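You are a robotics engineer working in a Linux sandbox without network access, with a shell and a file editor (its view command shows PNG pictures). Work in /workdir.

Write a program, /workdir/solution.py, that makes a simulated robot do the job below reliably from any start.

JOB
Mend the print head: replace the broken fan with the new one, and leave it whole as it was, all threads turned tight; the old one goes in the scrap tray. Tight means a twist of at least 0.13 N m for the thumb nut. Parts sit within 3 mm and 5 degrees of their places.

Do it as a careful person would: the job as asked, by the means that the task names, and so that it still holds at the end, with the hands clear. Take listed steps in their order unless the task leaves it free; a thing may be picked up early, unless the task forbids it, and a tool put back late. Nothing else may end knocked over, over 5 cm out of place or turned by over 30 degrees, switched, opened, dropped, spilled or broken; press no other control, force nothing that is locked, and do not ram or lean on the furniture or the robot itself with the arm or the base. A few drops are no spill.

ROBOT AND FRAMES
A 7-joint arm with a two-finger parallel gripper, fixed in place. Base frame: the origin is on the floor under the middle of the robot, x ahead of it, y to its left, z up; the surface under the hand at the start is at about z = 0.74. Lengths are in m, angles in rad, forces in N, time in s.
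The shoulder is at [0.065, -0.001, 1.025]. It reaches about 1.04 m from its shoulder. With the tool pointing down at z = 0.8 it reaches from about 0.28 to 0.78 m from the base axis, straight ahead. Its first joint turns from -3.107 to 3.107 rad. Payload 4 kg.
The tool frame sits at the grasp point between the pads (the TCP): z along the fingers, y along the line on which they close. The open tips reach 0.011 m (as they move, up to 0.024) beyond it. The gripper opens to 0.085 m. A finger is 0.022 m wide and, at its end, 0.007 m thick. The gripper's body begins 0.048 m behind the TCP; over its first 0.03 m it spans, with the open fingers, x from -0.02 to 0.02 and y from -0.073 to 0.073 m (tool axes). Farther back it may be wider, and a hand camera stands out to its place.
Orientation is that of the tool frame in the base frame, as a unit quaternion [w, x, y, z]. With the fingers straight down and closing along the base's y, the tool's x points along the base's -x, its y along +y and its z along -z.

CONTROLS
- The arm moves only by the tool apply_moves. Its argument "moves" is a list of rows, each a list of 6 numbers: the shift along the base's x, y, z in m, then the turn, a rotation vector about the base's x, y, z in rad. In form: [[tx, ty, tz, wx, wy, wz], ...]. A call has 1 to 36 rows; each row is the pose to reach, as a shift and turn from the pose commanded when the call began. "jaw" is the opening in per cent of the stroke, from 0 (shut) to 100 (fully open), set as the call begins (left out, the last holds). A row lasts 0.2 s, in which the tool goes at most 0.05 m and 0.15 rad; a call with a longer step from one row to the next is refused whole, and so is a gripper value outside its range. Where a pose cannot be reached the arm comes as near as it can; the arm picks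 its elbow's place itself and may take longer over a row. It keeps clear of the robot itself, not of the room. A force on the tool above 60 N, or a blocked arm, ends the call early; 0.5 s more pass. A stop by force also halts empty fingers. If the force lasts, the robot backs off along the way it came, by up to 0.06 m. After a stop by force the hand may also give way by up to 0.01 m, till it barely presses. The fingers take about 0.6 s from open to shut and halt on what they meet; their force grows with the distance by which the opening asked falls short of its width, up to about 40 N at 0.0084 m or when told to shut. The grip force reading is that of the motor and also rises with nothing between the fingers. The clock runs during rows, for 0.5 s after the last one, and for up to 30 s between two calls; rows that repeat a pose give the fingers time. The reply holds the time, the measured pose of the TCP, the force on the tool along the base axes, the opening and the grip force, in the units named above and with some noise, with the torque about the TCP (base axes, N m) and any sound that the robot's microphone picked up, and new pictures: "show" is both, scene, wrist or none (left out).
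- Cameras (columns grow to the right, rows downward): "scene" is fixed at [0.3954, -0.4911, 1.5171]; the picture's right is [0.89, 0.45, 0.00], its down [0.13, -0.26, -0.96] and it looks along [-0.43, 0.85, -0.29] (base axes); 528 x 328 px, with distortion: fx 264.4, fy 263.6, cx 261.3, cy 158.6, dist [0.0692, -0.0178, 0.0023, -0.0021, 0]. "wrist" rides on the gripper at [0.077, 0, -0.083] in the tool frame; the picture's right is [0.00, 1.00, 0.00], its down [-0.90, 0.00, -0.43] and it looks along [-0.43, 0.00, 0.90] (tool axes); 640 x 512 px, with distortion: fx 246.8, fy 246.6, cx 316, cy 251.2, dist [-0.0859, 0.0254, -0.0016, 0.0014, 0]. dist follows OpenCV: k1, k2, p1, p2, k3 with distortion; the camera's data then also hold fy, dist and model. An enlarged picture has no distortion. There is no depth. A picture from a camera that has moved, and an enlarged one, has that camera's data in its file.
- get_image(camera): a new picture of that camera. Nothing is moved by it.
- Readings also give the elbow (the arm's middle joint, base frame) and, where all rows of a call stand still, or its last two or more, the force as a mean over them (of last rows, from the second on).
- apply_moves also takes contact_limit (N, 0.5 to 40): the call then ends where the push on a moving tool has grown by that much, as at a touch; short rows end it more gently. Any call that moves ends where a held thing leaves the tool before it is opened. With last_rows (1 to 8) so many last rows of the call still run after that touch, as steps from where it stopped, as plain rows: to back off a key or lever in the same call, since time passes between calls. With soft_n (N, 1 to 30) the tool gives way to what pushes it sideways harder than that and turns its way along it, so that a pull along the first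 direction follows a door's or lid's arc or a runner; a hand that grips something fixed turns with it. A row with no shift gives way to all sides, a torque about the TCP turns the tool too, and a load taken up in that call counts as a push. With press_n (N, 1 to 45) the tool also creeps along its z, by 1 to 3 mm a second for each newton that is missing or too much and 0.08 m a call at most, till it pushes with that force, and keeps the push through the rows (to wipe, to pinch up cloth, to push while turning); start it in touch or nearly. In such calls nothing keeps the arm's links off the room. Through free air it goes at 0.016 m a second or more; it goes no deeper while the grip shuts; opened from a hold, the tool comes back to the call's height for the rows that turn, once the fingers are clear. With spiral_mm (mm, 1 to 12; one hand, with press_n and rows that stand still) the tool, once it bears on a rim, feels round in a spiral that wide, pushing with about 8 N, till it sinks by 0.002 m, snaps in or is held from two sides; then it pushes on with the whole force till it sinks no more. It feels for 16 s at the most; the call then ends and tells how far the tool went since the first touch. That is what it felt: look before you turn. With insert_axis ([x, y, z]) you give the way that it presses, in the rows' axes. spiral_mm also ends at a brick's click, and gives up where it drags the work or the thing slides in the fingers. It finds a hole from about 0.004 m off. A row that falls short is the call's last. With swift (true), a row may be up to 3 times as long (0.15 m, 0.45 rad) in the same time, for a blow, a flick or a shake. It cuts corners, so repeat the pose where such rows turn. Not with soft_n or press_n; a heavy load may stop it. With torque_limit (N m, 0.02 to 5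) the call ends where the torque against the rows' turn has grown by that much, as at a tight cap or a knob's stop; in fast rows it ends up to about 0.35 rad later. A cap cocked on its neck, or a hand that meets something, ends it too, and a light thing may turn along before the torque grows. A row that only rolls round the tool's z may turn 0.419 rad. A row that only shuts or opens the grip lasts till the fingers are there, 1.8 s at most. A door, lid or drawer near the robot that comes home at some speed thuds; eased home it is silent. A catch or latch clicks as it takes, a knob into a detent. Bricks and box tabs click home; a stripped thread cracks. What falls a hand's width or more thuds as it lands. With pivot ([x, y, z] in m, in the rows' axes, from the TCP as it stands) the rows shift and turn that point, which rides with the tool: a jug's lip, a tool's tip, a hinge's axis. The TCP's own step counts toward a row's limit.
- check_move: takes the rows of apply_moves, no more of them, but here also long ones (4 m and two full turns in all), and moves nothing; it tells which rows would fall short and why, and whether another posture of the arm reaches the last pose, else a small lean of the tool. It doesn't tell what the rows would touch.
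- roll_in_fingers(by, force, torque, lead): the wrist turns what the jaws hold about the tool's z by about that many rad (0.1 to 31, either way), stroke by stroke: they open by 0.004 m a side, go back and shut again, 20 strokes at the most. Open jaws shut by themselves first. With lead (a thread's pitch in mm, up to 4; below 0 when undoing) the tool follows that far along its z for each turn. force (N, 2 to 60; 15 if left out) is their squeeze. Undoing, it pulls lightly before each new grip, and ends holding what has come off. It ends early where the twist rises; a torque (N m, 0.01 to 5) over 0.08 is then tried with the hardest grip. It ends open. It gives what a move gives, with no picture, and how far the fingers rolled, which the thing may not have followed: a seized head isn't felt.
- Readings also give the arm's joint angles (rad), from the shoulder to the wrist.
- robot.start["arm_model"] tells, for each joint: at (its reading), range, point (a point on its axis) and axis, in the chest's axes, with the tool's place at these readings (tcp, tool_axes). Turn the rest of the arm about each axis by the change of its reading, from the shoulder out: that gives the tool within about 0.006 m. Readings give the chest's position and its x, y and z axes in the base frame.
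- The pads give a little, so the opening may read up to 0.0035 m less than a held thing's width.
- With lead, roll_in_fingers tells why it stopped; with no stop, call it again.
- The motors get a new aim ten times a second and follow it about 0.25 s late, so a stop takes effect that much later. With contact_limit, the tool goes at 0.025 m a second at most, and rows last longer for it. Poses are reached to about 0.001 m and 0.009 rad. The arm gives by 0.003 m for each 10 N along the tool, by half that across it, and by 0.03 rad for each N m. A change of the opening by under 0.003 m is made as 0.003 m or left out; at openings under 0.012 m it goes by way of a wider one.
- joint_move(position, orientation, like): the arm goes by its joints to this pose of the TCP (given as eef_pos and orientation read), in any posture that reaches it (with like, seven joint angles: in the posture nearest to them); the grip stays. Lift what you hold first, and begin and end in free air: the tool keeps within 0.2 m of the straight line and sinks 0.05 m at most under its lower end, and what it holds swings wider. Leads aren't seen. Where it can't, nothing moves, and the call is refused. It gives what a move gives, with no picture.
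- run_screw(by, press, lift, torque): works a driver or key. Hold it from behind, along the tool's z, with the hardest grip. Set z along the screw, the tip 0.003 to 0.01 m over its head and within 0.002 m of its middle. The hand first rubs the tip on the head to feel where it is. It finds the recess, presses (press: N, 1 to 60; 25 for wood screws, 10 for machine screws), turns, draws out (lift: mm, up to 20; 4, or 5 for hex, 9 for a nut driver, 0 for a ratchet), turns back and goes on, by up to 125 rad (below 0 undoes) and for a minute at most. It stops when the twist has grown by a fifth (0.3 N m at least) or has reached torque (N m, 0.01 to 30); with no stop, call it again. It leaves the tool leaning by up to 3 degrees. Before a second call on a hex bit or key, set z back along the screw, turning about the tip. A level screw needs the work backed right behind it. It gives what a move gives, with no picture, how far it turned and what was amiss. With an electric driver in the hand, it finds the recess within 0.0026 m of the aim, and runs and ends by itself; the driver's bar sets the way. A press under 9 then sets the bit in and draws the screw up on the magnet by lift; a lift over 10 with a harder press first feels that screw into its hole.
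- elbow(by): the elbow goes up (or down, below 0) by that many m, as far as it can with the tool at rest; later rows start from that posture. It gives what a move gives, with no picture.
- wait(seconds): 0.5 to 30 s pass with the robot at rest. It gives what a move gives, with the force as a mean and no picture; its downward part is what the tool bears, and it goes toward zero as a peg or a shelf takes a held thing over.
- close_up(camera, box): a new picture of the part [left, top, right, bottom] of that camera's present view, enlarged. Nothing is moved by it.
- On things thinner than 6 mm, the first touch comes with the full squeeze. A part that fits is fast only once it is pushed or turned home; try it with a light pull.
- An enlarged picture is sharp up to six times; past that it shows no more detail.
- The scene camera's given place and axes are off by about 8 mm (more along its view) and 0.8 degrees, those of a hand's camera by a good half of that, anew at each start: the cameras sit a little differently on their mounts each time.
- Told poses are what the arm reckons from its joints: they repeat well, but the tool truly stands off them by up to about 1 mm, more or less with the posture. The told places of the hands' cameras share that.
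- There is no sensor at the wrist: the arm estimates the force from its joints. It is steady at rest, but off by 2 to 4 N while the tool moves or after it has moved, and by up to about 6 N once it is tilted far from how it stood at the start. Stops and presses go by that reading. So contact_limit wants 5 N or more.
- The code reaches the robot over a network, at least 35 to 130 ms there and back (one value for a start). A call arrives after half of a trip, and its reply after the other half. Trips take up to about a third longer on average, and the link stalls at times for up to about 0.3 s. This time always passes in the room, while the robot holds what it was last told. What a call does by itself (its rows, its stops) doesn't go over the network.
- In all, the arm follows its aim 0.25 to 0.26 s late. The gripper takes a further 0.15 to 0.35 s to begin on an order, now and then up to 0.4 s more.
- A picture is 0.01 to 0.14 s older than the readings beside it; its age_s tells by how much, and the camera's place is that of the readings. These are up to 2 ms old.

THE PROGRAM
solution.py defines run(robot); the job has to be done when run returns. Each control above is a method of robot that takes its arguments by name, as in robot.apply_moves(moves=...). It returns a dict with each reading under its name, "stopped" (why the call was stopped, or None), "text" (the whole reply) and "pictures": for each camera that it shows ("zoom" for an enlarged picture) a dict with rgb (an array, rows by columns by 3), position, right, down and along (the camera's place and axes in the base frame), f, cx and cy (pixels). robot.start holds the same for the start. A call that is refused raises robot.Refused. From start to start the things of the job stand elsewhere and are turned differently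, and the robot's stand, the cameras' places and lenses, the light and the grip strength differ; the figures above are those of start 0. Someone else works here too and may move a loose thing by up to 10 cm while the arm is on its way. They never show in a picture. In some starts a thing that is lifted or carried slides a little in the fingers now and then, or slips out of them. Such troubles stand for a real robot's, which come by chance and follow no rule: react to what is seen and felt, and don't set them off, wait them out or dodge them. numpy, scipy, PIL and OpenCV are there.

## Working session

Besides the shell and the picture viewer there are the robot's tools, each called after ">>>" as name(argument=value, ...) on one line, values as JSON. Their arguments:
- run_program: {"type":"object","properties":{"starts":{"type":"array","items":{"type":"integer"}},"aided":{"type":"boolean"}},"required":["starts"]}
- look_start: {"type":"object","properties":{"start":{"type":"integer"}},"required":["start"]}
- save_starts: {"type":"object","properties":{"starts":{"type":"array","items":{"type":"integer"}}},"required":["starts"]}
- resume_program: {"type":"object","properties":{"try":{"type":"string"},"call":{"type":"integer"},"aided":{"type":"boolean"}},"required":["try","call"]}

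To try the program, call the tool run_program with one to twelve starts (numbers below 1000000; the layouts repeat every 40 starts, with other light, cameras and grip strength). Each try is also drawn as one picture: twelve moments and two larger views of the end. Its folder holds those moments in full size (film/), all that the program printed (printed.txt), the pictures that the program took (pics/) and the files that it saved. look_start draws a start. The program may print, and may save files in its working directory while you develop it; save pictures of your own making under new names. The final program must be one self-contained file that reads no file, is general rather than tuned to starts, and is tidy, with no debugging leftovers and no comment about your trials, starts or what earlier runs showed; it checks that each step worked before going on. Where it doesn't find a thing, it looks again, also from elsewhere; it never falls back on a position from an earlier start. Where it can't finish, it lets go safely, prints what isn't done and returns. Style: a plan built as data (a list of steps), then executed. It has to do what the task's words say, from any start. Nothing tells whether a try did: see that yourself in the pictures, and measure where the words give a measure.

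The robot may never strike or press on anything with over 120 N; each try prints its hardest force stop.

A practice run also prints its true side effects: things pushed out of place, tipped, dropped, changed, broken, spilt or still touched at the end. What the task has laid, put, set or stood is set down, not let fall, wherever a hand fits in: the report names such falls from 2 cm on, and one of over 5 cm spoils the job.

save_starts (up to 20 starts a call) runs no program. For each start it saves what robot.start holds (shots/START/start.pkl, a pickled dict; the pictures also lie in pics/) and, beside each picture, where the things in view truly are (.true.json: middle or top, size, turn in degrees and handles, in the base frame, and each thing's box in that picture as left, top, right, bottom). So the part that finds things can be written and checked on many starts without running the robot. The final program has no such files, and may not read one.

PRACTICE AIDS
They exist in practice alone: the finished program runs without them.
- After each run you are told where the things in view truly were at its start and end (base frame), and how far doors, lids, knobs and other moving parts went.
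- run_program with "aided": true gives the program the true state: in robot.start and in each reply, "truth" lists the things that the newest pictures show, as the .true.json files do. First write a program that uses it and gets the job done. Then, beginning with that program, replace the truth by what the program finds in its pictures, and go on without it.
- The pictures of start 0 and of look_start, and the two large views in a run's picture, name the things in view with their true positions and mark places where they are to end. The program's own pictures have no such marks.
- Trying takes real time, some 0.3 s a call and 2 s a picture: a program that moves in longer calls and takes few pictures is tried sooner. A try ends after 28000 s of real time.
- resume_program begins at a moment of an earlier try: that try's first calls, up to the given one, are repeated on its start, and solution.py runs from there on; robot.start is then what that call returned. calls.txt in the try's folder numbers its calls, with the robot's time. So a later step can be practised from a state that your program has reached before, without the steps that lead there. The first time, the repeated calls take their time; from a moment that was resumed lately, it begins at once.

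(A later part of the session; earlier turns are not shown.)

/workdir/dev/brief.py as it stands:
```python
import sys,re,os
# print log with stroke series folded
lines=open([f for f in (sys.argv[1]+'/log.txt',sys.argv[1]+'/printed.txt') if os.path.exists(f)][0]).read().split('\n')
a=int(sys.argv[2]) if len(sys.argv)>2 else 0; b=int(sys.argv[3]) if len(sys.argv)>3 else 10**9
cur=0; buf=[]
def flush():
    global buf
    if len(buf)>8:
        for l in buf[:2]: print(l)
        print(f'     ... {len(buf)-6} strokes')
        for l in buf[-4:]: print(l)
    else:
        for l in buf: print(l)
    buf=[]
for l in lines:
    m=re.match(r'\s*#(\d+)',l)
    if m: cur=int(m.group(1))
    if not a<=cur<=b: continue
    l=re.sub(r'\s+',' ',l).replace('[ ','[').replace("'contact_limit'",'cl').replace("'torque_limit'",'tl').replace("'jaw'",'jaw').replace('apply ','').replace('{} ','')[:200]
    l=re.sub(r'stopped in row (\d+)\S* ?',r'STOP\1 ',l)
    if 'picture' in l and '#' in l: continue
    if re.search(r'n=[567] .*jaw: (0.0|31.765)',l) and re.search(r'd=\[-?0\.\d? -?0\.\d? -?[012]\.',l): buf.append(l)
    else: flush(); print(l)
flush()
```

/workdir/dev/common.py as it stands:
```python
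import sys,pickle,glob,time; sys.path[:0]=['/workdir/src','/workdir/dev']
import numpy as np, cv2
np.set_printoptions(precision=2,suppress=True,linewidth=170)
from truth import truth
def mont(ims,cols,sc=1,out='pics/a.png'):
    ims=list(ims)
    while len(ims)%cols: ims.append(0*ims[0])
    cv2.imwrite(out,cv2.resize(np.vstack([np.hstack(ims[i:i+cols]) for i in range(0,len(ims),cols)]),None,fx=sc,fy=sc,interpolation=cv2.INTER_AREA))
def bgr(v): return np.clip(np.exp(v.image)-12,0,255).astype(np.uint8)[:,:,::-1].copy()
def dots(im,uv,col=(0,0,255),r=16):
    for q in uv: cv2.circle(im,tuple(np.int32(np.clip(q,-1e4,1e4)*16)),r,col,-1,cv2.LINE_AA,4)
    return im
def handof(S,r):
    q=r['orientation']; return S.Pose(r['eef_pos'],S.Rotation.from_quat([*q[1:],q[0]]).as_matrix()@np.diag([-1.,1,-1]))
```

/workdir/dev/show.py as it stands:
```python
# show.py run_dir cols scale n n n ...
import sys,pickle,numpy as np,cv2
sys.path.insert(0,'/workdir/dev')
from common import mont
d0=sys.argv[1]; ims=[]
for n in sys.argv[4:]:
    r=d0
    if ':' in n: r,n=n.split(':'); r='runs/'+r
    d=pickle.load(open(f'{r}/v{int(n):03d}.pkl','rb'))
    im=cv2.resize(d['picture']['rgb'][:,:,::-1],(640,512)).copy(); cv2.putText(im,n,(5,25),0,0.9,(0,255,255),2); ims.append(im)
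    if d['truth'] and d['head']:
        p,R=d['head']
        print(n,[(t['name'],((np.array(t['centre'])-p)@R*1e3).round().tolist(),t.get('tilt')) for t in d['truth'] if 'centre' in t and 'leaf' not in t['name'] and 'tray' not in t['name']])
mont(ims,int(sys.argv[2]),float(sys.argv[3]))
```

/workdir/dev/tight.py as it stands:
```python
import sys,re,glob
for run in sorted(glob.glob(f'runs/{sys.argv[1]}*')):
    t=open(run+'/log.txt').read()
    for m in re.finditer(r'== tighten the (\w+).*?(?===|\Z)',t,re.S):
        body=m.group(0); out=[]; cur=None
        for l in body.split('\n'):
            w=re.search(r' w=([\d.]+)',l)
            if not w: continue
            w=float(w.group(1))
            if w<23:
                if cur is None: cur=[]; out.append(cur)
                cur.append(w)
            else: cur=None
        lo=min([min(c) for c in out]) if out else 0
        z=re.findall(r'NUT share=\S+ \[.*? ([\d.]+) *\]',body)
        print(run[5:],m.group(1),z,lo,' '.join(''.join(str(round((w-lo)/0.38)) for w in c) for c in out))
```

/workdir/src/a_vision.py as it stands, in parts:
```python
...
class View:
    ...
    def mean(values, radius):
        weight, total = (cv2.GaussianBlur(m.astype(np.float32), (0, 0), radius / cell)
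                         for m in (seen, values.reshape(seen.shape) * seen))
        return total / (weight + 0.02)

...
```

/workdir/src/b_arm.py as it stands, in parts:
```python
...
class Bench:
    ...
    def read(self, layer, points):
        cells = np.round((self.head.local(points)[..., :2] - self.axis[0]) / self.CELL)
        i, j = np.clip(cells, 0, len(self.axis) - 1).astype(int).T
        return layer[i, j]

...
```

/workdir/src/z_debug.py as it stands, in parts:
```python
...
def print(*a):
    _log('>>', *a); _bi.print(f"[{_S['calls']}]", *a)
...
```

```bash
cd /workdir && python3 dev/brief.py runs/020_start36 225 275; echo; python3 dev/brief.py runs/020_start10 335 385
```

```text
 fit v041 GUARD share=0.91 [-180.3 -79.3 0.4] yaw=-0.5 tilt=0.0
 grasp guard w=14 yaw-easy=-0.78 pitch=-0.00 roll=0.00 part tilt=0.00
 #226 454s n=3 d=[0.1 0.2 -27.5] -> [-180.6 -78.6 50. ] w=22.9 F=[-0.3, 0.1, -0.1] Tz=0.06 j3=-0.2 j7=-0.9 
 #227 455s n=5 d=[-0. -0. -20.] {cl: 8} -> [-180.7 -78.4 29.6] w=22.9 F=[-0.5, 0.2, 0.1] Tz=-0.05 j3=-0.1 j7=-0.9 
 #228 457s n=2 d=[0. 0. 0.] {jaw: 0.0} -> [-180.7 -78.4 29.9] w=14.3 F=[-0.5, 0.0, 0.5] Tz=-0.03 j3=-0.1 j7=-0.9 
 #229 458s n=4 d=[0. 0. 10.] {cl: 20} -> [-180.7 -78.8 39.8] w=14.3 F=[-0.8, 0.7, -0.6] Tz=-0.17 j3=-0.1 j7=-0.9 
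 #230 461s n=11 d=[183.4 -72.1 74.4] -> [-0.3 1.2 113.9] w=14.3 F=[-0.2, 0.4, 0.1] Tz=-0.18 j3=-0.2 j7=-0.6 
 fit v042 GUARD share=0.80 [-1.3 0.2 83.1] yaw=0.8 tilt=1.1 in hand [1.4 -0. -30.7] tilt=1.0 (was [0.2 0.9 -29.4])
 #232 462s n=2 d=[0.5 -1.3 -6.6] -> [0.7 0.1 107.9] w=14.3 F=[0.3, 0.7, -0.3] Tz=-0.04 j3=-0.2 j7=-0.6 
 #233 463s n=2 d=[0.2 0. -0.2] -> [0.7 0.6 106.5] w=14.3 F=[0.4, 0.3, 0.3] Tz=-0.1 j3=-0.2 j7=-0.6 
 #234 464s n=2 d=[0. -0.1 0.4] -> [0.8 0.5 107.5] w=14.3 F=[0.4, 0.5, -0.1] Tz=-0.12 j3=-0.2 j7=-0.6 
 #235 466s n=9 d=[0. 0. -21.7] {cl: 6} -> [0.2 0.7 98.4] w=14.3 F=[0.2, 0.2, 0.3] Tz=-0.06 j3=-0.2 j7=-0.6 STOP6 the force on the tool changed by as much a 
 #236 468s n=3 d=[0. 0. 0.] {'press_n': 6, 'spiral_mm': 3} -> [0.3 0.4 88.8] w=14.3 F=[0.4, 0.1, 0.9] Tz=-0.08 j3=-0.2 j7=-0.6 STOP3 it sank and bears again, or is held from t 
 #237 470s n=3 d=[0. 0. -3.] {cl: 6} -> [0.2 0.5 88.7] w=14.3 F=[-0.4, -0.5, 4.2] Tz=-0.09 j3=-0.2 j7=-0.6 
 #238 470s n=1 d=[0. 0.1 2.9] -> [0.2 0.3 88.7] w=14.3 F=[0.8, 0.1, 0.6] Tz=-0.07 j3=-0.2 j7=-0.6 
 #239 472s n=2 d=[0. 0. 0.] {jaw: 26.471} -> [0.2 0.3 88.7] w=22.3 F=[0.7, -0.3, -0.1] Tz=-0.09 j3=-0.2 j7=-0.6 
 #240 473s n=5 d=[-0.2 -0.1 48. ] -> [0. 0.3 136.9] w=22.3 F=[0.1, 0.1, 0.0] Tz=-0.18 j3=-0.2 j7=-0.6 
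 fit v043 GUARD share=0.94 [0.3 -0.2 59. ] yaw=0.2 tilt=2.0
== screw on the front thumb nut (t=473, call 241)
 grasp front nut w=19 yaw-easy=-0.80 pitch=0.00 roll=-0.00 part tilt=0.00
 #242 476s n=6 d=[-80.7 82.9 -62.5] {jaw: 32.235} -> [-115.8 1. 74.3] w=27.3 F=[0.5, -0.2, -0.8] Tz=-0.15 j3=-0.1 j7=-0.8 
 fit v044 NUT share=1.00 [-115. 1.3 0.5] yaw=-38.3 tilt=0.1
 grasp front nut w=19 yaw-easy=-0.82 pitch=0.00 roll=-0.00 part tilt=0.00
 #244 477s n=3 d=[0.6 0.2 -27.9] -> [-115.6 1.4 46.1] w=27.3 F=[0.5, 0.2, 0.0] Tz=-0.06 j3=-0.1 j7=-0.9 
 #245 479s n=5 d=[0. 0. -20.] {cl: 8} -> [-115.6 1.9 25.8] w=27.3 F=[-0.2, -0.3, -0.3] Tz=-0.07 j3=-0.1 j7=-0.9 
 #246 480s n=2 d=[0. 0. 0.] {jaw: 0.0} -> [-115.5 1.8 25.8] w=19.2 F=[0.0, -0.5, -0.3] Tz=-0.07 j3=-0.1 j7=-0.9 
 #247 482s n=4 d=[0. 0. 10.] {cl: 20} -> [-115.5 1.8 36.2] w=19.2 F=[-0.4, -0.4, -1.3] Tz=0.0 j3=-0.1 j7=-0.9 
 #248 485s n=13 d=[51.3 -82.5 73.7] -> [-21.1 -19.8 110.2] w=18.3 F=[-0.4, 0.2, -0.3] Tz=-0.09 j3=-0.3 j7=0.1 
 fit v045 NUT share=0.46 [-23.3 -26.8 79. ] yaw=10.1 tilt=2.5 in hand [7.2 -1.6 -31.1] tilt=2.6 (was [0. 0.7 -25.3])
 putting front nut at [-116. 8. -0.] yaw-easy=1.01 pitch=0.00 part tilt=0.00
 #250 488s n=12 d=[-47.8 87.1 -29.7] -> [-115.8 8. 80. ] w=18.3 F=[-0.4, 0.4, 0.0] Tz=-0.17 j3=-0.5 j7=0.8 
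 fit v047 NUT share=0.42 [-108.3 4. 52.5] yaw=66.4 tilt=1.1 in hand [8.4 1.7 -27.6] tilt=0.9 (was [0. 0.7 -25.3])
 putting front nut at [-116. 8. -0.] yaw-easy=1.01 pitch=0.00 part tilt=0.00
 #253 490s n=3 d=[-0.4 0. -34.9] -> [-116.4 7.2 44.6] w=18.3 F=[0.1, 0.4, 0.6] Tz=-0.06 j3=-0.5 j7=0.8 
 #254 492s n=10 d=[0. 0. -24.] {cl: 6} -> [-116.3 7. 23.4] w=18.3 F=[-0.1, 0.2, 3.9] Tz=-0.1 j3=-0.5 j7=0.8 
 #255 494s n=4 d=[0. 0. -5.] {cl: 6} -> [-116.2 6.9 23.5] w=18.3 F=[0.5, 0.5, 1.0] Tz=-0.14 j3=-0.5 j7=0.8 STOP4 the force on the tool changed by as much a 
 #256 495s n=2 d=[0. 0. 0.] {jaw: 32.235} -> [-116.1 7.2 24.4] w=27.6 F=[-0.1, 0.2, 3.5] Tz=-0.05 j3=-0.5 j7=0.8 
 #257 497s n=5 d=[0.1 -0.1 48. ] -> [-115.9 7.4 71. ] w=27.9 F=[0.1, 1.4, -1.6] Tz=-0.11 j3=-0.5 j7=0.8 
 fit v048 NUT share=0.98 [-112.8 8.3 0.1] yaw=63.9 tilt=0.0
>> screw on the front thumb nut: the front nut has shifted in the fingers
 #259 498s n=3 d=[0.1 -0.1 20. ] -> [-115.8 7.4 92.1] w=27.9 F=[0.9, 0.1, -1.5] Tz=-0.13 j3=-0.5 j7=0.8 
 grasp front nut w=19 yaw-easy=-0.86 pitch=0.00 roll=-0.00 part tilt=0.00
 #260 503s n=17 d=[3.2 -0.8 -17.4] {jaw: 32.235} -> [-112.6 9.4 73.7] w=27.9 F=[-0.3, -0.1, 0.0] Tz=-0.1 j3=-0.1 j7=-0.9 
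 fit v049 NUT share=0.98 [-113.2 8.4 0.3] yaw=65.9 tilt=0.0
 grasp front nut w=19 yaw-easy=-0.83 pitch=0.00 roll=0.00 part tilt=0.00
 #262 504s n=3 d=[-0.6 0.3 -27.7] -> [-113.9 8.6 46.3] w=27.9 F=[0.1, -0.2, 0.2] Tz=-0.16 j3=-0.1 j7=-0.9 
 #263 505s n=2 d=[0.2 -0. -0.1] -> [-113.9 8.6 46.1] w=27.9 F=[0.1, -0.1, 0.3] Tz=-0.15 j3=-0.1 j7=-0.9 
 #264 506s n=2 d=[0.2 -0. 0. ] -> [-113.4 9.1 46.3] w=27.9 F=[0.2, 0.0, -0.1] Tz=-0.09 j3=-0.1 j7=-0.9 
 #265 508s n=5 d=[0. -0. -20.] {cl: 8} -> [-113.6 9.1 25.9] w=27.9 F=[0.4, 0.2, 1.1] Tz=-0.18 j3=-0.1 j7=-0.9 
 #266 509s n=2 d=[0. 0. 0.] {jaw: 0.0} -> [-113.6 9.1 26. ] w=19.2 F=[0.3, 0.2, 1.2] Tz=-0.19 j3=-0.1 j7=-0.9 
 #267 511s n=4 d=[0. 0. 10.] {cl: 20} -> [-113.6 9.5 36.5] w=19.2 F=[0.3, -0.2, -0.2] Tz=-0.07 j3=-0.1 j7=-0.9 
 #268 514s n=13 d=[44.8 -86.2 74.2] -> [-20.4 -20.1 109.9] w=19.2 F=[0.4, 0.3, 0.0] Tz=-0.11 j3=-0.3 j7=0.1 
 fit v050 NUT share=0.96 [-19.9 -20.8 83.9] yaw=115.2 tilt=0.8 in hand [0.9 0.7 -26. ] tilt=0.3 (was [0.3 0.8 -25.8])
 #270 515s n=2 d=[0.8 0.7 -7.5] -> [-20.5 -18.7 102.8] w=19.2 F=[-0.1, 0.6, -0.8] Tz=-0.1 j3=-0.3 j7=0.1 
 #271 517s n=6 d=[0. 0. -13.4] {cl: 6} -> [-20.7 -19.2 92.9] w=19.2 F=[0.3, 1.0, -0.3] Tz=-0.1 j3=-0.3 j7=0.1 STOP6 the force on the tool changed by as much a 
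 #272 520s n=12 d=[0.9 -1. -0.8] -> [-20.1 -19.9 92.6] w=19.2 F=[-3.2, -0.8, 2.7] Tz=-0.06 j3=0.0 j7=-1.2 
 #273 521s n=2 d=[0. 0. 2.5] -> [-20.1 -19.9 92.6] w=18.9 F=[-2.8, 0.1, -3.0] Tz=-0.07 j3=0.0 j7=-1.2 
 #274 521s n=1 d=[0. 0. -2.5] -> [-20.1 -19.9 92.6] w=18.9 F=[-4.3, -0.8, -0.3] Tz=-0.1 j3=0.0 j7=-1.2 
 #275 523s n=2 d=[0. 0. 0.] {jaw: 32.235} -> [-20.1 -19.9 92.7] w=27.9 F=[-0.2, 0.8, -0.7] Tz=-0.15 j3=0.0 j7=-1.2 

 #335 662s n=5 d=[-0.7 -0. -0.2] {jaw: 0.0} -> [-18.6 -20.7 89.9] w=20.1 F=[2.9, -4.8, -1.3] Tz=-0.26 j3=0.8 j7=-0.9 
 #336 665s n=5 d=[0.7 0. 0. ] {jaw: 32.235} -> [-19.3 -20. 90.3] w=27.7 F=[-0.8, -2.1, 0.0] Tz=-0.22 j3=-0.2 j7=0.0 
 #337 667s n=5 d=[-0.7 -0. -0.2] {jaw: 0.0} -> [-19.2 -20.6 90.1] w=19.4 F=[3.9, -5.3, -1.4] Tz=-0.17 j3=0.8 j7=-0.9 
 #338 669s n=5 d=[0.7 0. 0. ] {jaw: 32.235} -> [-19.4 -20.4 89.6] w=28.1 F=[0.8, -2.1, 0.8] Tz=-0.16 j3=-0.2 j7=0.0 
 #339 672s n=5 d=[-0.7 -0. -0.2] {jaw: 0.0} -> [-19.7 -20.7 89.4] w=19.4 F=[3.7, -4.3, 0.8] Tz=-0.24 j3=0.8 j7=-0.9 
 #340 674s n=5 d=[0.7 0. 0. ] {jaw: 32.235} -> [-19.7 -19.6 89.9] w=28.1 F=[2.4, -2.4, -0.4] Tz=-0.23 j3=-0.2 j7=0.0 
 #341 676s n=5 d=[0. 0. 48.] -> [-19.7 -20. 137.7] w=28.1 F=[1.8, -3.9, 0.4] Tz=-0.47 j3=-0.2 j7=0.0 
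 #342 676s n=2 d=[0.1 -0. -0.2] {jaw: 32.235} -> [-20.2 -20. 137.7] w=28.1 F=[3.1, -4.3, 1.8] Tz=-0.34 j3=-0.2 j7=0.1 
 fit v052 NUT share=0.97 [-19.9 -19.9 64.1] yaw=0.1 tilt=0.4
== screw on the rear thumb nut (t=676, call 343)
 grasp rear nut w=19 yaw-easy=0.07 pitch=0.00 roll=0.00 part tilt=0.00
 #344 679s n=8 d=[-115.8 104.7 -63.5] {jaw: 32.235} -> [-175.9 -28.1 73.8] w=28.1 F=[2.1, -1.7, 0.7] Tz=-0.23 j3=-0.2 j7=-0.0 
 fit v053 NUT share=1.00 [-176.3 -27.1 -0.1] yaw=-67.2 tilt=0.1
 grasp rear nut w=19 yaw-easy=-0.18 pitch=0.00 roll=0.00 part tilt=0.00
 #346 681s n=3 d=[0.2 0.3 -28. ] -> [-176.1 -26.8 45.8] w=28.1 F=[1.7, -3.5, 0.2] Tz=-0.16 j3=-0.1 j7=-0.2 
 #347 682s n=2 d=[-0. -0.2 0. ] -> [-176. -26.9 46.2] w=28.1 F=[1.5, -3.5, 0.2] Tz=-0.17 j3=-0.1 j7=-0.2 
 #348 683s n=2 d=[-0. -0.2 -0.1] -> [-175.9 -27.9 46.3] w=28.1 F=[2.0, -3.8, -0.7] Tz=-0.09 j3=-0.1 j7=-0.3 
 #349 684s n=2 d=[0.2 0.1 -0.2] -> [-175.9 -27.9 46.2] w=28.1 F=[2.1, -3.8, -0.6] Tz=-0.1 j3=-0.1 j7=-0.2 
 #350 686s n=5 d=[0. 0. -20.] {cl: 8} -> [-175. -27.3 25.7] w=28.1 F=[2.0, -1.8, 0.8] Tz=-0.11 j3=-0.1 j7=-0.3 
 #351 687s n=2 d=[0. 0. 0.] {jaw: 0.0} -> [-175.2 -27.3 25.8] w=20.1 F=[0.8, -2.2, 1.6] Tz=-0.24 j3=-0.1 j7=-0.3 
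 #352 689s n=4 d=[0. 0. 10.] {cl: 20} -> [-175.2 -26.9 35.3] w=20.1 F=[1.4, -0.9, 0.0] Tz=-0.3 j3=-0.1 j7=-0.3 
 #353 692s n=12 d=[173.1 -105.3 74.6] -> [21.7 19.7 110.1] w=18.2 F=[3.0, -2.2, 0.6] Tz=-0.14 j3=-0.1 j7=0.1 
 fit v054 NUT share=0.45 [18.9 11.4 79.4] yaw=-64.6 tilt=1.2 in hand [8.4 -2.5 -30.7] tilt=1.2 (was [0. -1.3 -25.9])
 putting rear nut at [-120. -40. -0.] yaw-easy=0.94 pitch=0.00 part tilt=0.01
 #355 696s n=16 d=[-141.2 57.4 -29.5] -> [-118.8 -38.8 80.8] w=18.2 F=[2.3, -2.1, -0.8] Tz=-0.05 j3=-0.3 j7=0.8 
 fit v056 NUT share=0.47 [-113.5 -45.1 42.7] yaw=-8.3 tilt=3.9 in hand [8.1 -1.8 -38.1] tilt=4.1 (was [0. -1.3 -25.9])
 putting rear nut at [-120. -40. -0.] yaw-easy=0.94 pitch=0.00 part tilt=0.01
 #358 698s n=3 d=[-0.2 0.1 -35. ] -> [-119.1 -39.5 45.5] w=18.2 F=[2.9, -0.2, 0.9] Tz=0.0 j3=-0.3 j7=0.7 
 #359 700s n=10 d=[0. 0. -24.] {cl: 6} -> [-119.2 -38.6 23.8] w=18.2 F=[1.7, -3.1, 4.8] Tz=0.05 j3=-0.3 j7=0.7 
 #360 702s n=4 d=[0. 0. -5.] {cl: 6} -> [-119.1 -38.7 23.9] w=18.2 F=[2.4, -2.1, 1.2] Tz=0.01 j3=-0.3 j7=0.7 STOP4 the force on the tool changed by as much a 
 #361 703s n=2 d=[0. 0. 0.] {jaw: 32.235} -> [-118.6 -38.1 25.1] w=27.7 F=[3.9, -1.5, 2.7] Tz=-0.06 j3=-0.3 j7=0.7 
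 #362 705s n=5 d=[-0.2 -0.1 48. ] -> [-119.4 -38.7 72.1] w=28.1 F=[2.2, -1.1, 0.7] Tz=-0.24 j3=-0.3 j7=0.7 
 fit v057 NUT share=0.50 [-120.8 -41.5 -0. ] yaw=-10.3 tilt=0.0
>> screw on the rear thumb nut: the rear nut has shifted in the fingers
 #364 706s n=3 d=[-0.1 -0.1 20. ] -> [-119.3 -38.8 91.8] w=28.1 F=[1.0, -0.4, 1.1] Tz=-0.37 j3=-0.3 j7=0.8 
 #365 709s n=9 d=[-30.6 -27.5 128. ] {jaw: 100.0} -> [-121.3 -79.9 219.7] w=85.1 F=[2.0, -1.2, -0.1] Tz=-0.11 j3=-0.2 j7=-0.1 
 fit v059 NUT share=0.39 [-121.4 -41.6 0. ] yaw=47.2 tilt=0.0
 fit v060 NUT share=0.36 [-390. 2. -0.] yaw=42.0 tilt=0.0
 fit v061 NUT share=0.37 [33.6 -17. 0. ] yaw=47.3 tilt=0.0
 #370 713s n=11 d=[44. -9.8 -49.9] {jaw: 100.0} -> [-83.7 -55.6 170.1] w=85.1 F=[2.4, 0.0, 2.7] Tz=-0.11 j3=-0.4 j7=1.1 
 glimpse v063 NUT at [2. 11.5 70.3] share=0.57 merit=9 [-16.2 8.2 86.9] yaw=-135.8 tilt=170.0
 glimpse v064 NUT at [4.5 -12.3 70.3] share=0.67 merit=14 [-4.3 -13.2 77.7] yaw=70.7 tilt=150.9
 glimpse v065 NUT at [-118.8 -40.6 7.5] share=0.83 merit=23 [-115.9 -34. 14. ] yaw=51.4 tilt=90.3
 glimpse v066 NUT at [-21.6 65.4 36.4] share=0.62 merit=9 [-14.1 63. 35.3] yaw=-0.2 tilt=85.6
 glimpse v067 NUT at [-12.5 12.8 70.3] share=0.53 merit=8 [-12. 25.8 73.3] yaw=62.4 tilt=88.7
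 #377 721s n=11 d=[-8.3 20.6 -41.9] {jaw: 100.0} -> [-102.5 -46.6 128.3] w=85.1 F=[1.3, -0.3, 1.8] Tz=-0.12 j3=-0.1 j7=-0.2 
 #378 724s n=10 d=[-6.8 16.9 -34.2] {jaw: 100.0} -> [-119.8 -39.2 93.7] w=85.1 F=[1.4, 0.1, 0.7] Tz=-0.03 j3=0.2 j7=-1.2 
 #380 727s n=12 d=[-0.2 0. 0. ] {jaw: 100.0} -> [-119.5 -39.3 93.6] w=85.1 F=[2.5, -2.2, 1.6] Tz=-0.25 j3=-0.2 j7=0.0 
 #381 730s n=11 d=[-0.2 0. 0. ] {jaw: 100.0} -> [-120.2 -39.7 93.3] w=85.1 F=[2.2, -1.0, 0.4] Tz=-0.14 j3=-0.4 j7=1.1 
 examine [65, 68, 69] NUT share=0.89 merit=83 [-115.2 -34.2 10.6] yaw=51.4 tilt=90.0 centre=[-119.9 -40.1 10.5] | truth [(array([-19.5, -20.3, 72.1]), 0), (array([-118.6, -39.8, 11.1]), 90)]
 grasp rear nut w=19 yaw-easy=-0.65 pitch=1.10 roll=-0.00 part tilt=1.57
 #383 737s n=26 d=[-58.6 -7.8 -48.2] {jaw: 32.235} -> [-156.5 -87.1 45.5] w=27.4 F=[2.5, -4.3, 0.1] Tz=0.08 j3=-0.1 j7=0.1 
 fit v070 NUT share=0.86 [-114.7 -34.2 10.9] yaw=-128.7 tilt=90.0
 grasp rear nut w=19 yaw-easy=-0.65 pitch=1.10 roll=0.00 part tilt=1.57
 #385 739s n=3 d=[25.2 2.7 -12.3] -> [-139.6 -67.1 32.7] w=27.4 F=[1.2, -4.2, -0.5] Tz=-0.07 j3=-0.1 j7=0.1 
```

```bash
cd /workdir && python3 dev/tight.py 020; python3 dev/tight.py 019; cat runs/020_start36/printed.txt | tail -30
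```

```text
020_start10 front ['64.'] 18.6 33333333333333 44444444444444 33333333333333 00000000000000 33333333333333 44444444444444 44444444444444 33333333334432 33222000002222 20222222333333
020_start10 rear ['64.3'] 18.6 44333333333333 44444444444444 33333333333333 22222222222222 33322000000002 32234432234
020_start2 front ['64.8', '63.2'] 19.2 2 1 0 1 2 1 0 11111100000000 11111111111111 22222222222222 22222222222222 00000000000112 12210012210012
020_start2 rear ['64.1'] 18.9 33333333333333 22222222222222 11111111111111 22222222221111 22222222222222 33333333333333 22222222222222 00000111111223 23321123321123
020_start24 front ['63.9'] 18.9 22222222222222 11111111111111 22222222222222 33333333333333 22222222222222 11111111111111 21110011112333 3321123321123
020_start24 rear ['63.4'] 18.9 11000111123321 220223321123
020_start35 front ['63.3'] 18.7 22222222222222 22222200222222 22222222222222 223322223
020_start35 rear ['64.'] 18.7 22222222222222 22222222222222 22222222222222 33333333333333 33333222222222 22222222222222 22222202222223
020_start36 front ['64.4'] 18.9 33333333333333 22222222222221 11111111111111 22222222222222 33333333333333 33333333333333 11111111111111 2111101111223
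020_start36 rear ['64.3'] 18.9 22222222222222 33333333333333 22222222222222 11000000000000 22222222222211 22222222222222 33333333333333 22222222222222 11111111111000 2221110111223
020_start9 front ['64.2'] 18.9 22222222222222 11111111111111 22222222222222 33333333333333 33333333333333 11111111111111 22111111111111 22222222222222 33333211001111 1112233202
020_start9 rear ['64.'] 18.9 11111111111111 22222222222222 33333333333333 33333333333333 11111111111111 22111111111111 22222222222222 33333332101111 111223321123
019_start7 front ['64.3', '64.'] 19.1 2222222222222222 0000000000000000 2222222222222222 0000000000000000 2222222222222222 2222222222222222 200222222220002
019_start7 rear ['63.9'] 18.8 3333333333333333 1111111100000000 3333332210001111 3210111111122233 12332112
[160] take off the rear thumb nut: stopped in row 8: the held thing left the tool; the commanded pose is now the measured one
[258] screw on the front thumb nut: the front nut has shifted in the fingers
[672] The print head is mended.
```

```bash
cd /workdir && python3 dev/show.py runs/020_start36 3 0.8 44 45 46 47 48 50; grep -n "#24[6-9]" runs/020_start36/log.txt; sed -n 244,252p runs/020_start36/calls.txt | cut -c1-600
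```

```text
44 [('new fan', [-1.0, 1.0, 52.0], 0), ('fan guard', [-0.0, 0.0, 68.0], 0), ('thumb nut', [-116.0, 1.0, 7.0], 0), ('thumb nut', [-117.0, -47.0, 7.0], 0), ('broken fan', [-413.0, -76.0, 12.0], 0)]
45 [('new fan', [-1.0, 1.0, 52.0], 0), ('fan guard', [-0.0, 0.0, 68.0], 0), ('thumb nut', [-21.0, -21.0, 129.0], 2), ('thumb nut', [-117.0, -47.0, 7.0], 0), ('broken fan', [-413.0, -76.0, 12.0], 0)]
46 [('new fan', [-1.0, 1.0, 52.0], 0), ('fan guard', [-0.0, 0.0, 68.0], 0), ('thumb nut', [-115.0, 8.0, 99.0], 1), ('thumb nut', [-117.0, -47.0, 7.0], 0), ('broken fan', [-413.0, -76.0, 12.0], 0)]
47 [('new fan', [-1.0, 1.0, 52.0], 0), ('fan guard', [-0.0, 0.0, 68.0], 0), ('thumb nut', [-115.0, 8.0, 99.0], 1), ('thumb nut', [-117.0, -47.0, 7.0], 0), ('broken fan', [-413.0, -76.0, 12.0], 0)]
48 [('new fan', [-1.0, 1.0, 52.0], 0), ('fan guard', [-0.0, 0.0, 68.0], 0), ('thumb nut', [-114.0, 9.0, 7.0], 0), ('thumb nut', [-117.0, -47.0, 7.0], 0), ('broken fan', [-413.0, -76.0, 12.0], 0)]
50 [('new fan', [-1.0, 1.0, 52.0], 0), ('fan guard', [-0.0, 0.0, 68.0], 0), ('thumb nut', [-21.0, -21.0, 92.0], 1), ('thumb nut', [-117.0, -47.0, 7.0], 0), ('broken fan', [-413.0, -76.0, 12.0], 0)]
312:  #246 480s apply n=2 d=[0. 0. 0.] {'jaw': 0.0} -> [-115.5    1.8   25.8] w=19.2 F=[0.0, -0.5, -0.3] Tz=-0.07 j3=-0.1 j7=-0.9  
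313:  #247 482s apply n=4 d=[ 0.  0. 10.] {'contact_limit': 20} -> [-115.5    1.8   36.2] w=19.2 F=[-0.4, -0.4, -1.3] Tz=0.0 j3=-0.1 j7=-0.9  
314:  #248 485s apply n=13 d=[ 51.3 -82.5  73.7] {} -> [-21.1 -19.8 110.2] w=18.3 F=[-0.4, 0.2, -0.3] Tz=-0.09 j3=-0.3 j7=0.1  
315:  #249 picture v045 zoom
244 477.3 s apply_moves
245 478.9 s apply_moves
246 480.2 s apply_moves
247 481.6 s apply_moves
248 484.8 s apply_moves
249 484.8 s close_up
250 488.1 s apply_moves
251 488.1 s get_image
252 488.2 s close_up
```

View /workdir/pics/a.png

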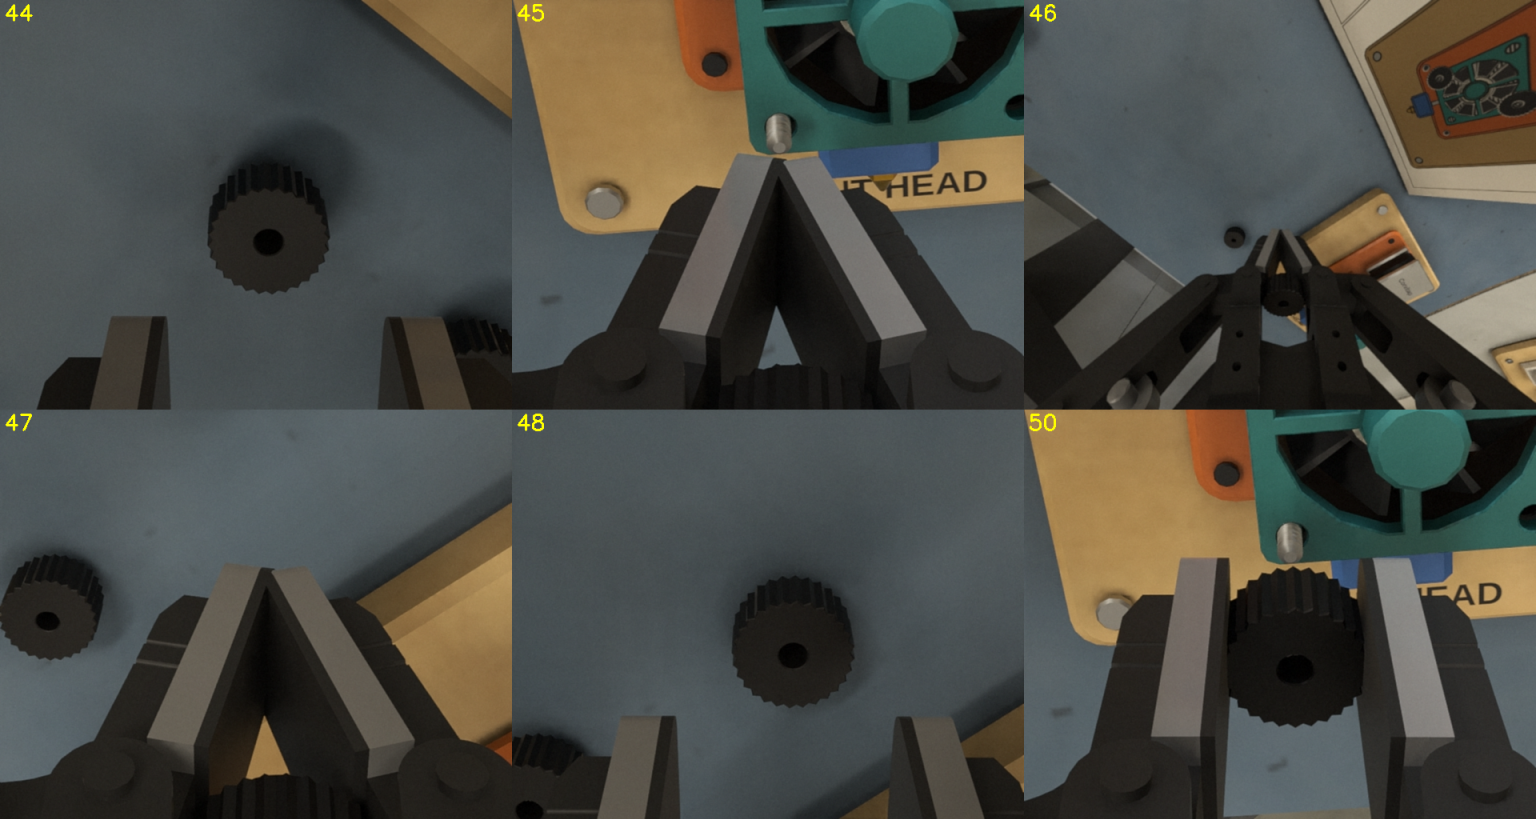

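```bash
cd /workdir && cat > solution.py <<'EOF'
import numpy as np
def run(robot):
    def show(r,tag):
        p=robot.get_image(camera='wrist')
        t=[x for x in (p.get('truth') or []) if x['name']=='thumb nut']
        print(tag,'w',r['grip_width'],'f',r['finger_force'],'z',r['eef_pos'][2],[(np.round(x['centre'],4).tolist(),x.get('tilt')) for x in t])
    show(robot.start,'start')
    for w in (12.2,15.3,18.4,21.5,24.6,27.7):
        r=robot.apply_moves(moves=[[0]*6]*2,jaw=w/85*100)
        show(r,w)
EOF
python3 - <<'EOF'
import re,glob,numpy as np
rows=[]
for run in sorted(glob.glob('/workdir/runs/020*')+glob.glob('/workdir/runs/019*')):
    t=open(run+'/log.txt').read()
    for m in re.finditer(r'== tighten the (\w+).*?(?===|\Z)',t,re.S):
        out=[];cur=None
        for l in m.group(0).split('\n'):
            w=re.search(r' w=([\d.]+)',l)
            if not w: continue
            w=float(w.group(1))
            if w<23:
                if cur is None: cur=[]; out.append(cur)
                cur.append(w)
            else: cur=None
        for c in out:
            if len(c)>=9 and len(c)<=14 and np.ptp(c)>0:
                c=np.array(c); a=np.arange(len(c))*np.radians(80/13)*12
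                A=np.c_[np.ones(len(c)),np.cos(a),np.sin(a)]
                x,res,_,_=np.linalg.lstsq(A,c,rcond=None)
                r2=1-((A@x-c)**2).sum()/((c-c.mean())**2).sum()
                rows.append((r2,np.hypot(*x[1:]),c))
for r2,amp,c in sorted(rows,key=lambda r:-r[0])[:26]: print(f'{r2:.2f} {amp:.2f}',c)
EOF
```

```text
0.77 0.34 [19.3 19.6 20.  20.  19.6 19.3 19.3 19.6 20. ]
0.61 0.31 [19.8 19.4 19.4 19.8 20.1 20.1 19.8 19.4 19.4 19.8 20.1]
0.43 0.32 [19.9 19.9 19.5 19.1 19.1 19.5 19.9 19.9 19.5 19.1 19.1 19.5 19.9]
0.38 0.27 [19.6 20.  20.  19.6 19.2 19.2 19.6 20.  20.  19.6 19.2 19.2 19.6 20. ]
0.38 0.27 [19.6 20.  20.  19.6 19.2 19.2 19.6 20.  20.  19.6 19.2 19.2 19.6 20. ]
0.35 0.26 [19.5 19.5 18.9 19.5 19.5 19.9 19.9 19.5 19.1 19.1 19.5 19.9]
0.32 0.12 [19.8 19.8 19.8 19.8 19.8 19.8 19.8 19.8 19.8 19.8 20.1 20.1 19.8 19.4]
0.20 0.06 [20.1 20.1 19.8 19.8 19.8 19.8 19.8 19.8 19.8 19.8 19.8 19.8 19.8 19.8]
0.20 0.09 [19.5 19.5 19.1 19.1 19.1 19.1 19.1 19.1 19.1 19.1 19.1 19.1 19.1 19.1]
0.20 0.09 [19.5 19.5 19.1 19.1 19.1 19.1 19.1 19.1 19.1 19.1 19.1 19.1 19.1 19.1]
0.20 0.06 [19.2 19.2 18.9 18.9 18.9 18.9 18.9 18.9 18.9 18.9 18.9 18.9 18.9 18.9]
0.20 0.06 [19.3 19.3 19.6 19.6 19.6 19.6 19.6 19.6 19.6 19.6 19.6 19.6 19.6 19.6]
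0.20 0.06 [19.5 19.5 19.5 19.5 19.5 19.5 19.5 19.5 19.5 19.5 19.5 19.5 19.2 19.2]
0.17 0.16 [19.6 19.3 19.3 19.3 19.3 19.3 18.7 18.7 19.3 19.3 19.3 19.3 19.6 19.6]
0.16 0.18 [19.4 18.6 19.4 19.4 19.4 19.4 19.4 19.4 19.8 19.8 19.8 19.8 19.8 19.8]
0.16 0.04 [19.5 19.5 19.5 19.5 19.5 19.5 19.5 19.5 19.5 19.5 19.5 19.5 19.5 19.2]
0.15 0.18 [19.1 19.1 19.1 19.5 19.5 19.9 19.9 19.5 19.1 19.1 19.5 19.9]
0.15 0.17 [19.1 19.1 18.9 18.9 18.9 19.1 19.1 19.1 19.1 19.5 19.9 19.9 19.5 19.1]
0.13 0.06 [19.2 19.2 19.2 19.2 19.2 19.2 19.2 19.2 19.2 19.2 19.2 18.9 18.9 18.9]
0.12 0.14 [19.6 19.3 19.3 19.3 19.3 19.3 18.7 19.3 19.3 19.3 19.3 19.6 19.6 20. ]
0.12 0.11 [19.2 19.2 19.2 19.2 19.2 19.2 19.2 19.2 19.2 19.2 19.2 19.6 19.6 20. ]
0.11 0.15 [19.1 19.1 19.1 19.5 19.5 19.9 19.9 19.5 18.9 19.5]
0.09 0.12 [19.5 19.5 19.5 19.2 19.2 19.2 18.9 19.2 19.2 19.2 19.5 19.5 20.1]
0.08 0.11 [19.5 19.2 19.2 19.2 19.2 18.9 19.2 19.2 19.2 19.2 19.5 19.5 20.1]
0.08 0.16 [19.9 19.9 19.9 19.9 19.9 19.9 19.9 19.5 19.1 18.9 19.1 19.1 19.1 19.1]
0.07 0.12 [18.9 18.9 18.9 18.9 18.9 19.2 19.2 19.2 19.2 19.2 19.2 19.6 19.6 20. ]
```

>>> resume_program(try="020_start10", call=360, aided=true)

```text
start 10: the program ran to its end; ended at 711 s after 13 calls; force stops 0; side effects: none; picture: runs/021_start10/film.png
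truly, at the start (base frame, m): new fan middle [0.553, 0.467, 0.747], turned -75.0 degrees; fan guard middle [0.622, 0.354, 0.807], turned -45.0 degrees; thumb nut middle [0.594, 0.354, 0.809], turned -45.0 degrees; thumb nut middle [0.651, 0.354, 0.809], turned -45.0 degrees; broken fan middle [0.622, 0.354, 0.791], turned -45.0 degrees; scrap tray top [0.364, 0.631, 0.744], turned -149.0 degrees
truly, at the end (base frame, m): new fan middle [0.622, 0.354, 0.791], turned -135.0 degrees; fan guard middle [0.622, 0.353, 0.807], turned -45.0 degrees; thumb nut middle [0.594, 0.354, 0.811], turned 29.0 degrees; thumb nut middle [0.51, 0.41, 0.746], turned 96.0 degrees; broken fan middle [0.364, 0.632, 0.751], turned -113.0 degrees; scrap tray top [0.364, 0.632, 0.744], turned -149.0 degrees; scrap tray middle [0.364, 0.632, 0.754], turned -149.0 degrees; print head leaflet middle [0.63, 0.664, 0.873], turned -50.0 degrees
start w 0.0182 f 28.7 z 0.7628 [([0.594, 0.354, 0.811], 0), ([0.511, 0.41, 0.782], 2)]
12.2 w 0.0182 f 28.8 z 0.7628 [([0.594, 0.354, 0.811], 0), ([0.511, 0.41, 0.782], 2)]
15.3 w 0.0182 f 11.2 z 0.7628 [([0.594, 0.354, 0.811], 0), ([0.511, 0.41, 0.782], 2)]
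18.4 w 0.0194 f 2.8 z 0.7642 [([0.594, 0.354, 0.811], 0), ([0.511, 0.41, 0.747], 2)]
21.5 w 0.022 f 0.1 z 0.7642 [([0.594, 0.354, 0.811], 0), ([0.51, 0.41, 0.746], 0)]
24.6 w 0.0247 f 0.0 z 0.7642 [([0.594, 0.354, 0.811], 0), ([0.51, 0.41, 0.746], 0)]
27.7 w 0.0281 f 0.0 z 0.7642 [([0.594, 0.354, 0.811], 0), ([0.51, 0.41, 0.746], 0)]
```

```bash
cd /workdir && cat > dev/ripple.py <<'EOF'
import re,glob,sys,numpy as np
rows=[]
for run in sorted(sum((glob.glob(f'/workdir/runs/{k}*') for k in sys.argv[1:]),[])):
    try: t=open(run+'/log.txt').read()
    except OSError: continue
    for m in re.finditer(r'== tighten the (\w+).*?(?===|\Z)',t,re.S):
        out=[];cur=None
        for l in m.group(0).split('\n'):
            w=re.search(r' w=([\d.]+)',l)
            if not w: continue
            w=float(w.group(1))
            if w<23:
                if cur is None: cur=[]; out.append(cur)
                cur.append(w)
            else: cur=None
        for c in out:
            if len(c)>=9 and len(c)<=14 and np.ptp(c)>0:
                c=np.array(c); a=np.arange(len(c))*np.radians(80/13)*10
                A=np.c_[np.ones(len(c)),np.cos(a),np.sin(a)]
                x,res,_,_=np.linalg.lstsq(A,c,rcond=None)
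                r2=1-((A@x-c)**2).sum()/((c-c.mean())**2).sum()
                rows.append((r2,np.hypot(*x[1:]),c,run[-12:]))
for r2,amp,c,run in sorted(rows,key=lambda r:-r[1])[:30]: print(f'{r2:.2f} {amp:.2f}',c,run)
EOF
python3 dev/ripple.py 019 020; cat runs/020_start35/printed.txt; python3 dev/brief.py runs/020_start35 | sed -n '/== tighten the front/,/== tighten the rear/p' | tail -32
```

```text
0.99 0.46 [19.9 19.9 19.5 19.1 19.1 19.5 19.9 19.9 19.5 19.1 19.1 19.5 19.9] /020_start24
0.99 0.46 [19.6 20.  20.  19.6 19.2 19.2 19.6 20.  20.  19.6 19.2 19.2 19.6 20. ] s/020_start2
0.99 0.46 [19.6 20.  20.  19.6 19.2 19.2 19.6 20.  20.  19.6 19.2 19.2 19.6 20. ] s/020_start2
0.99 0.40 [19.8 19.4 19.4 19.8 20.1 20.1 19.8 19.4 19.4 19.8 20.1] /020_start10
0.99 0.40 [19.3 19.6 20.  20.  19.6 19.3 19.3 19.6 20. ] /020_start35
0.73 0.37 [19.5 19.5 18.9 19.5 19.5 19.9 19.9 19.5 19.1 19.1 19.5 19.9] /020_start24
0.42 0.32 [19.1 19.1 19.1 19.5 19.5 19.9 19.9 19.5 18.9 19.5] s/020_start9
0.47 0.31 [19.1 19.1 19.1 19.5 19.5 19.9 19.9 19.5 19.1 19.1 19.5 19.9] s/020_start9
0.11 0.24 [19.8 19.8 19.8 19.4 19.4 18.6 18.6 18.6 18.6 18.6 18.6 18.6 18.6 19.4] /020_start10
0.23 0.23 [19.1 19.1 18.9 18.9 18.9 19.1 19.1 19.1 19.1 19.5 19.9 19.9 19.5 19.1] /020_start24
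0.18 0.21 [19.5 19.1 19.1 19.1 18.9 18.9 19.1 19.1 19.1 19.1 19.5 19.9 19.9 19.9] /020_start24
0.11 0.15 [18.9 18.9 18.9 18.9 18.9 19.2 19.2 19.2 19.2 19.2 19.2 19.6 19.6 20. ] s/020_start2
0.14 0.14 [19.5 19.2 19.2 19.2 19.2 18.9 19.2 19.2 19.2 19.2 19.5 19.5 20.1] /020_start36
0.09 0.14 [19.4 18.6 19.4 19.4 19.4 19.4 19.4 19.4 19.8 19.8 19.8 19.8 19.8 19.8] /020_start10
0.36 0.13 [19.8 19.8 19.8 19.8 19.8 19.8 19.8 19.8 19.8 19.8 20.1 20.1 19.8 19.4] /020_start10
0.09 0.12 [19.5 19.5 19.5 19.2 19.2 19.2 18.9 19.2 19.2 19.2 19.5 19.5 20.1] /020_start36
0.12 0.12 [19.2 19.2 19.2 19.2 19.2 19.2 19.2 19.2 19.2 19.2 19.2 19.6 19.6 20. ] s/020_start2
0.02 0.10 [19.8 19.8 19.4 19.4 19.4 18.6 18.6 18.6 18.6 18.6 19.4 19.4 19.4 19.4] /020_start10
0.03 0.09 [19.9 19.9 19.9 19.9 19.9 19.9 19.9 19.5 19.1 18.9 19.1 19.1 19.1 19.1] s/020_start9
0.10 0.08 [19.6 19.6 19.6 19.6 19.6 19.6 19.6 19.6 19.6 19.6 19.2 19.2 19.2 19.2] s/020_start2
0.18 0.08 [19.5 19.5 19.1 19.1 19.1 19.1 19.1 19.1 19.1 19.1 19.1 19.1 19.1 19.1] s/020_start9
0.18 0.08 [19.5 19.5 19.1 19.1 19.1 19.1 19.1 19.1 19.1 19.1 19.1 19.1 19.1 19.1] s/020_start9
0.15 0.07 [19.2 19.2 19.2 19.2 19.2 19.2 19.2 19.2 19.2 19.2 19.2 18.9 18.9 18.9] /020_start36
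0.03 0.07 [19.6 19.3 19.3 19.3 19.3 19.3 18.7 19.3 19.3 19.3 19.3 19.6 19.6 20. ] /020_start35
0.18 0.06 [19.5 19.5 19.5 19.5 19.5 19.5 19.5 19.5 19.5 19.5 19.5 19.5 19.2 19.2] /020_start36
0.18 0.06 [19.3 19.3 19.6 19.6 19.6 19.6 19.6 19.6 19.6 19.6 19.6 19.6 19.6 19.6] /020_start35
0.18 0.06 [19.2 19.2 18.9 18.9 18.9 18.9 18.9 18.9 18.9 18.9 18.9 18.9 18.9 18.9] /020_start36
0.18 0.06 [20.1 20.1 19.8 19.8 19.8 19.8 19.8 19.8 19.8 19.8 19.8 19.8 19.8 19.8] /020_start10
0.05 0.06 [20.  20.  20.  20.  20.  19.6 19.6 19.6 19.6 19.6 19.6 19.6 19.6 19.6] /020_start35
0.02 0.04 [19.6 19.6 19.6 19.6 19.6 19.6 19.2 19.2 19.2 19.2 19.2 19.2 19.2 19.2] s/020_start2
[581] The print head is mended.
 #433 792s n=1 d=[-0. 0. 0.] -> [-19.8 -19.4 88.4] w=19.3 F=[0.5, 0.8, -1.5] Tz=0.46 j3=-0.6 j7=-1.3 
 #434 793s n=1 d=[-0. 0. 0.] -> [-19.8 -19.4 88.4] w=19.3 F=[0.4, 2.0, 0.5] Tz=0.11 j3=-0.6 j7=-1.4 
 #435 794s n=1 d=[-0. 0. 0.] -> [-19.8 -19.8 88. ] w=19.6 F=[0.1, 2.5, 0.6] Tz=0.17 j3=-0.6 j7=-1.5 
 #436 794s n=1 d=[-0. 0. 0.] -> [-19.9 -19.7 88. ] w=19.6 F=[-0.2, 1.7, -0.3] Tz=0.1 j3=-0.6 j7=-1.6 
 #437 797s n=5 d=[0.4 0. 0. ] {jaw: 32.235} -> [-19. -18.9 88.9] w=27.2 F=[-0.2, -1.2, 1.3] Tz=-0.1 j3=-1.0 j7=-0.4 
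 #438 798s n=3 d=[0. 0. 0.] {jaw: 0.0} -> [-19.5 -19. 88.7] w=19.3 F=[-1.5, 1.7, 0.9] Tz=-0.14 j3=-1.0 j7=-0.4 
 #439 799s n=1 d=[-0. -0. 0.] -> [-19.3 -19.3 88.5] w=19.3 F=[0.9, -1.6, -0.7] Tz=0.34 j3=-1.0 j7=-0.5 
 #440 800s n=1 d=[-0. -0. 0.] -> [-19.3 -19.3 88.2] w=19.6 F=[-1.3, 1.4, 0.2] Tz=-0.16 j3=-1.0 j7=-0.6 
 #441 802s n=1 d=[-0. -0. 0.] -> [-19.3 -19.2 88.1] w=19.6 F=[-2.1, 0.1, -2.0] Tz=0.08 j3=-0.9 j7=-0.7 
 #442 802s n=1 d=[-0. -0. 0.] -> [-19.3 -19.2 88.1] w=19.6 F=[-1.7, -0.1, -2.9] Tz=0.14 j3=-0.9 j7=-0.8 
 #443 803s n=1 d=[-0. -0. 0.] -> [-19.3 -19.2 88.1] w=19.6 F=[-3.8, 0.7, -2.6] Tz=0.11 j3=-0.9 j7=-0.9 
 #444 804s n=1 d=[-0. -0. 0.] -> [-19.3 -19.2 88.1] w=19.6 F=[-2.4, 1.5, -3.3] Tz=0.29 j3=-0.9 j7=-1.0 
 #445 805s n=1 d=[-0. -0. 0.] -> [-19.2 -19.3 88.1] w=19.6 F=[-3.1, 0.6, -1.8] Tz=0.23 j3=-0.8 j7=-1.1 
 #446 805s n=1 d=[-0. 0. 0.] -> [-19.2 -19.3 88.1] w=19.6 F=[-2.2, 1.0, -3.4] Tz=0.18 j3=-0.8 j7=-1.2 
 #447 806s n=1 d=[-0. 0. 0.] -> [-19.1 -19.2 88.2] w=19.6 F=[-2.1, 1.1, -2.0] Tz=0.25 j3=-0.8 j7=-1.3 
 #448 807s n=1 d=[-0. 0. 0.] -> [-19.1 -19.3 88. ] w=19.6 F=[-3.0, 0.6, -0.1] Tz=0.22 j3=-0.8 j7=-1.4 
 #449 808s n=1 d=[-0. 0. 0.] -> [-19.1 -19.3 88. ] w=19.6 F=[-2.9, -1.7, -1.1] Tz=0.33 j3=-0.8 j7=-1.5 
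 #450 808s n=1 d=[-0. 0. 0.] -> [-19.1 -19.3 88. ] w=19.6 F=[-2.4, -1.6, -1.5] Tz=0.34 j3=-0.7 j7=-1.6 
 #451 809s n=1 d=[-0. 0. 0.] -> [-19.1 -19.3 88. ] w=19.6 F=[-1.7, 0.0, -2.7] Tz=0.3 j3=-0.7 j7=-1.7 
 #452 813s n=5 d=[0.4 0. 0. ] {jaw: 32.235} -> [-18.1 -18.9 89.7] w=27.2 F=[0.2, -0.6, 0.3] Tz=-0.02 j3=-1.1 j7=-0.4 
 #453 815s n=3 d=[0. 0. 0.] {jaw: 0.0} -> [-19.4 -18.8 89.1] w=19.3 F=[-3.4, 1.9, 0.4] Tz=0.15 j3=-1.1 j7=-0.4 
 #454 816s n=1 d=[-0. -0. 0.] -> [-19.4 -19.3 89.1] w=19.6 F=[-4.1, -0.6, 1.8] Tz=0.38 j3=-1.1 j7=-0.5 
 #455 816s n=1 d=[-0. -0. 0.] -> [-19.1 -18.6 89. ] w=20.0 F=[-2.4, 0.3, -0.5] Tz=0.26 j3=-1.1 j7=-0.6 
 #456 817s n=1 d=[-0. -0. 0.] -> [-19.2 -18.8 89. ] w=20.0 F=[-2.2, 0.8, -0.5] Tz=0.13 j3=-1.0 j7=-0.7 
 #457 818s n=1 d=[-0. -0. 0.] -> [-19.1 -18.8 89. ] w=19.6 F=[-0.6, -0.2, -1.8] Tz=0.12 j3=-1.0 j7=-0.8 
 #458 819s n=1 d=[-0. -0. 0.] -> [-19. -18.8 89. ] w=19.3 F=[-1.2, -0.4, 2.1] Tz=-0.14 j3=-1.0 j7=-0.9 
 #459 820s n=1 d=[-0. -0. 0.] -> [-19. -18.9 88.9] w=19.3 F=[-0.5, -2.6, 0.5] Tz=0.38 j3=-1.0 j7=-1.0 
 #460 820s n=1 d=[-0. -0. 0.] -> [-18.3 -18.3 89.1] w=19.6 F=[0.8, -1.8, 0.5] Tz=0.33 j3=-1.0 j7=-1.1 
 #461 821s n=1 d=[-0. 0. 0.] -> [-18.1 -18.5 88.7] w=20.0 F=[-0.8, -2.0, 1.0] Tz=0.26 j3=-1.0 j7=-1.2 
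 #462 823s n=5 d=[0.2 0.1 0. ] {jaw: 32.235} -> [-18.2 -18.4 89.6] w=27.5 F=[0.8, -2.1, 1.2] Tz=0.13 j3=-1.1 j7=-0.4 
 #463 825s n=5 d=[0. 0. 48.] -> [-18.6 -18.3 137.1] w=27.5 F=[-0.6, 0.4, -0.2] Tz=0.09 j3=-1.1 j7=-0.4 
== tighten the rear thumb nut (t=825, call 463)
```

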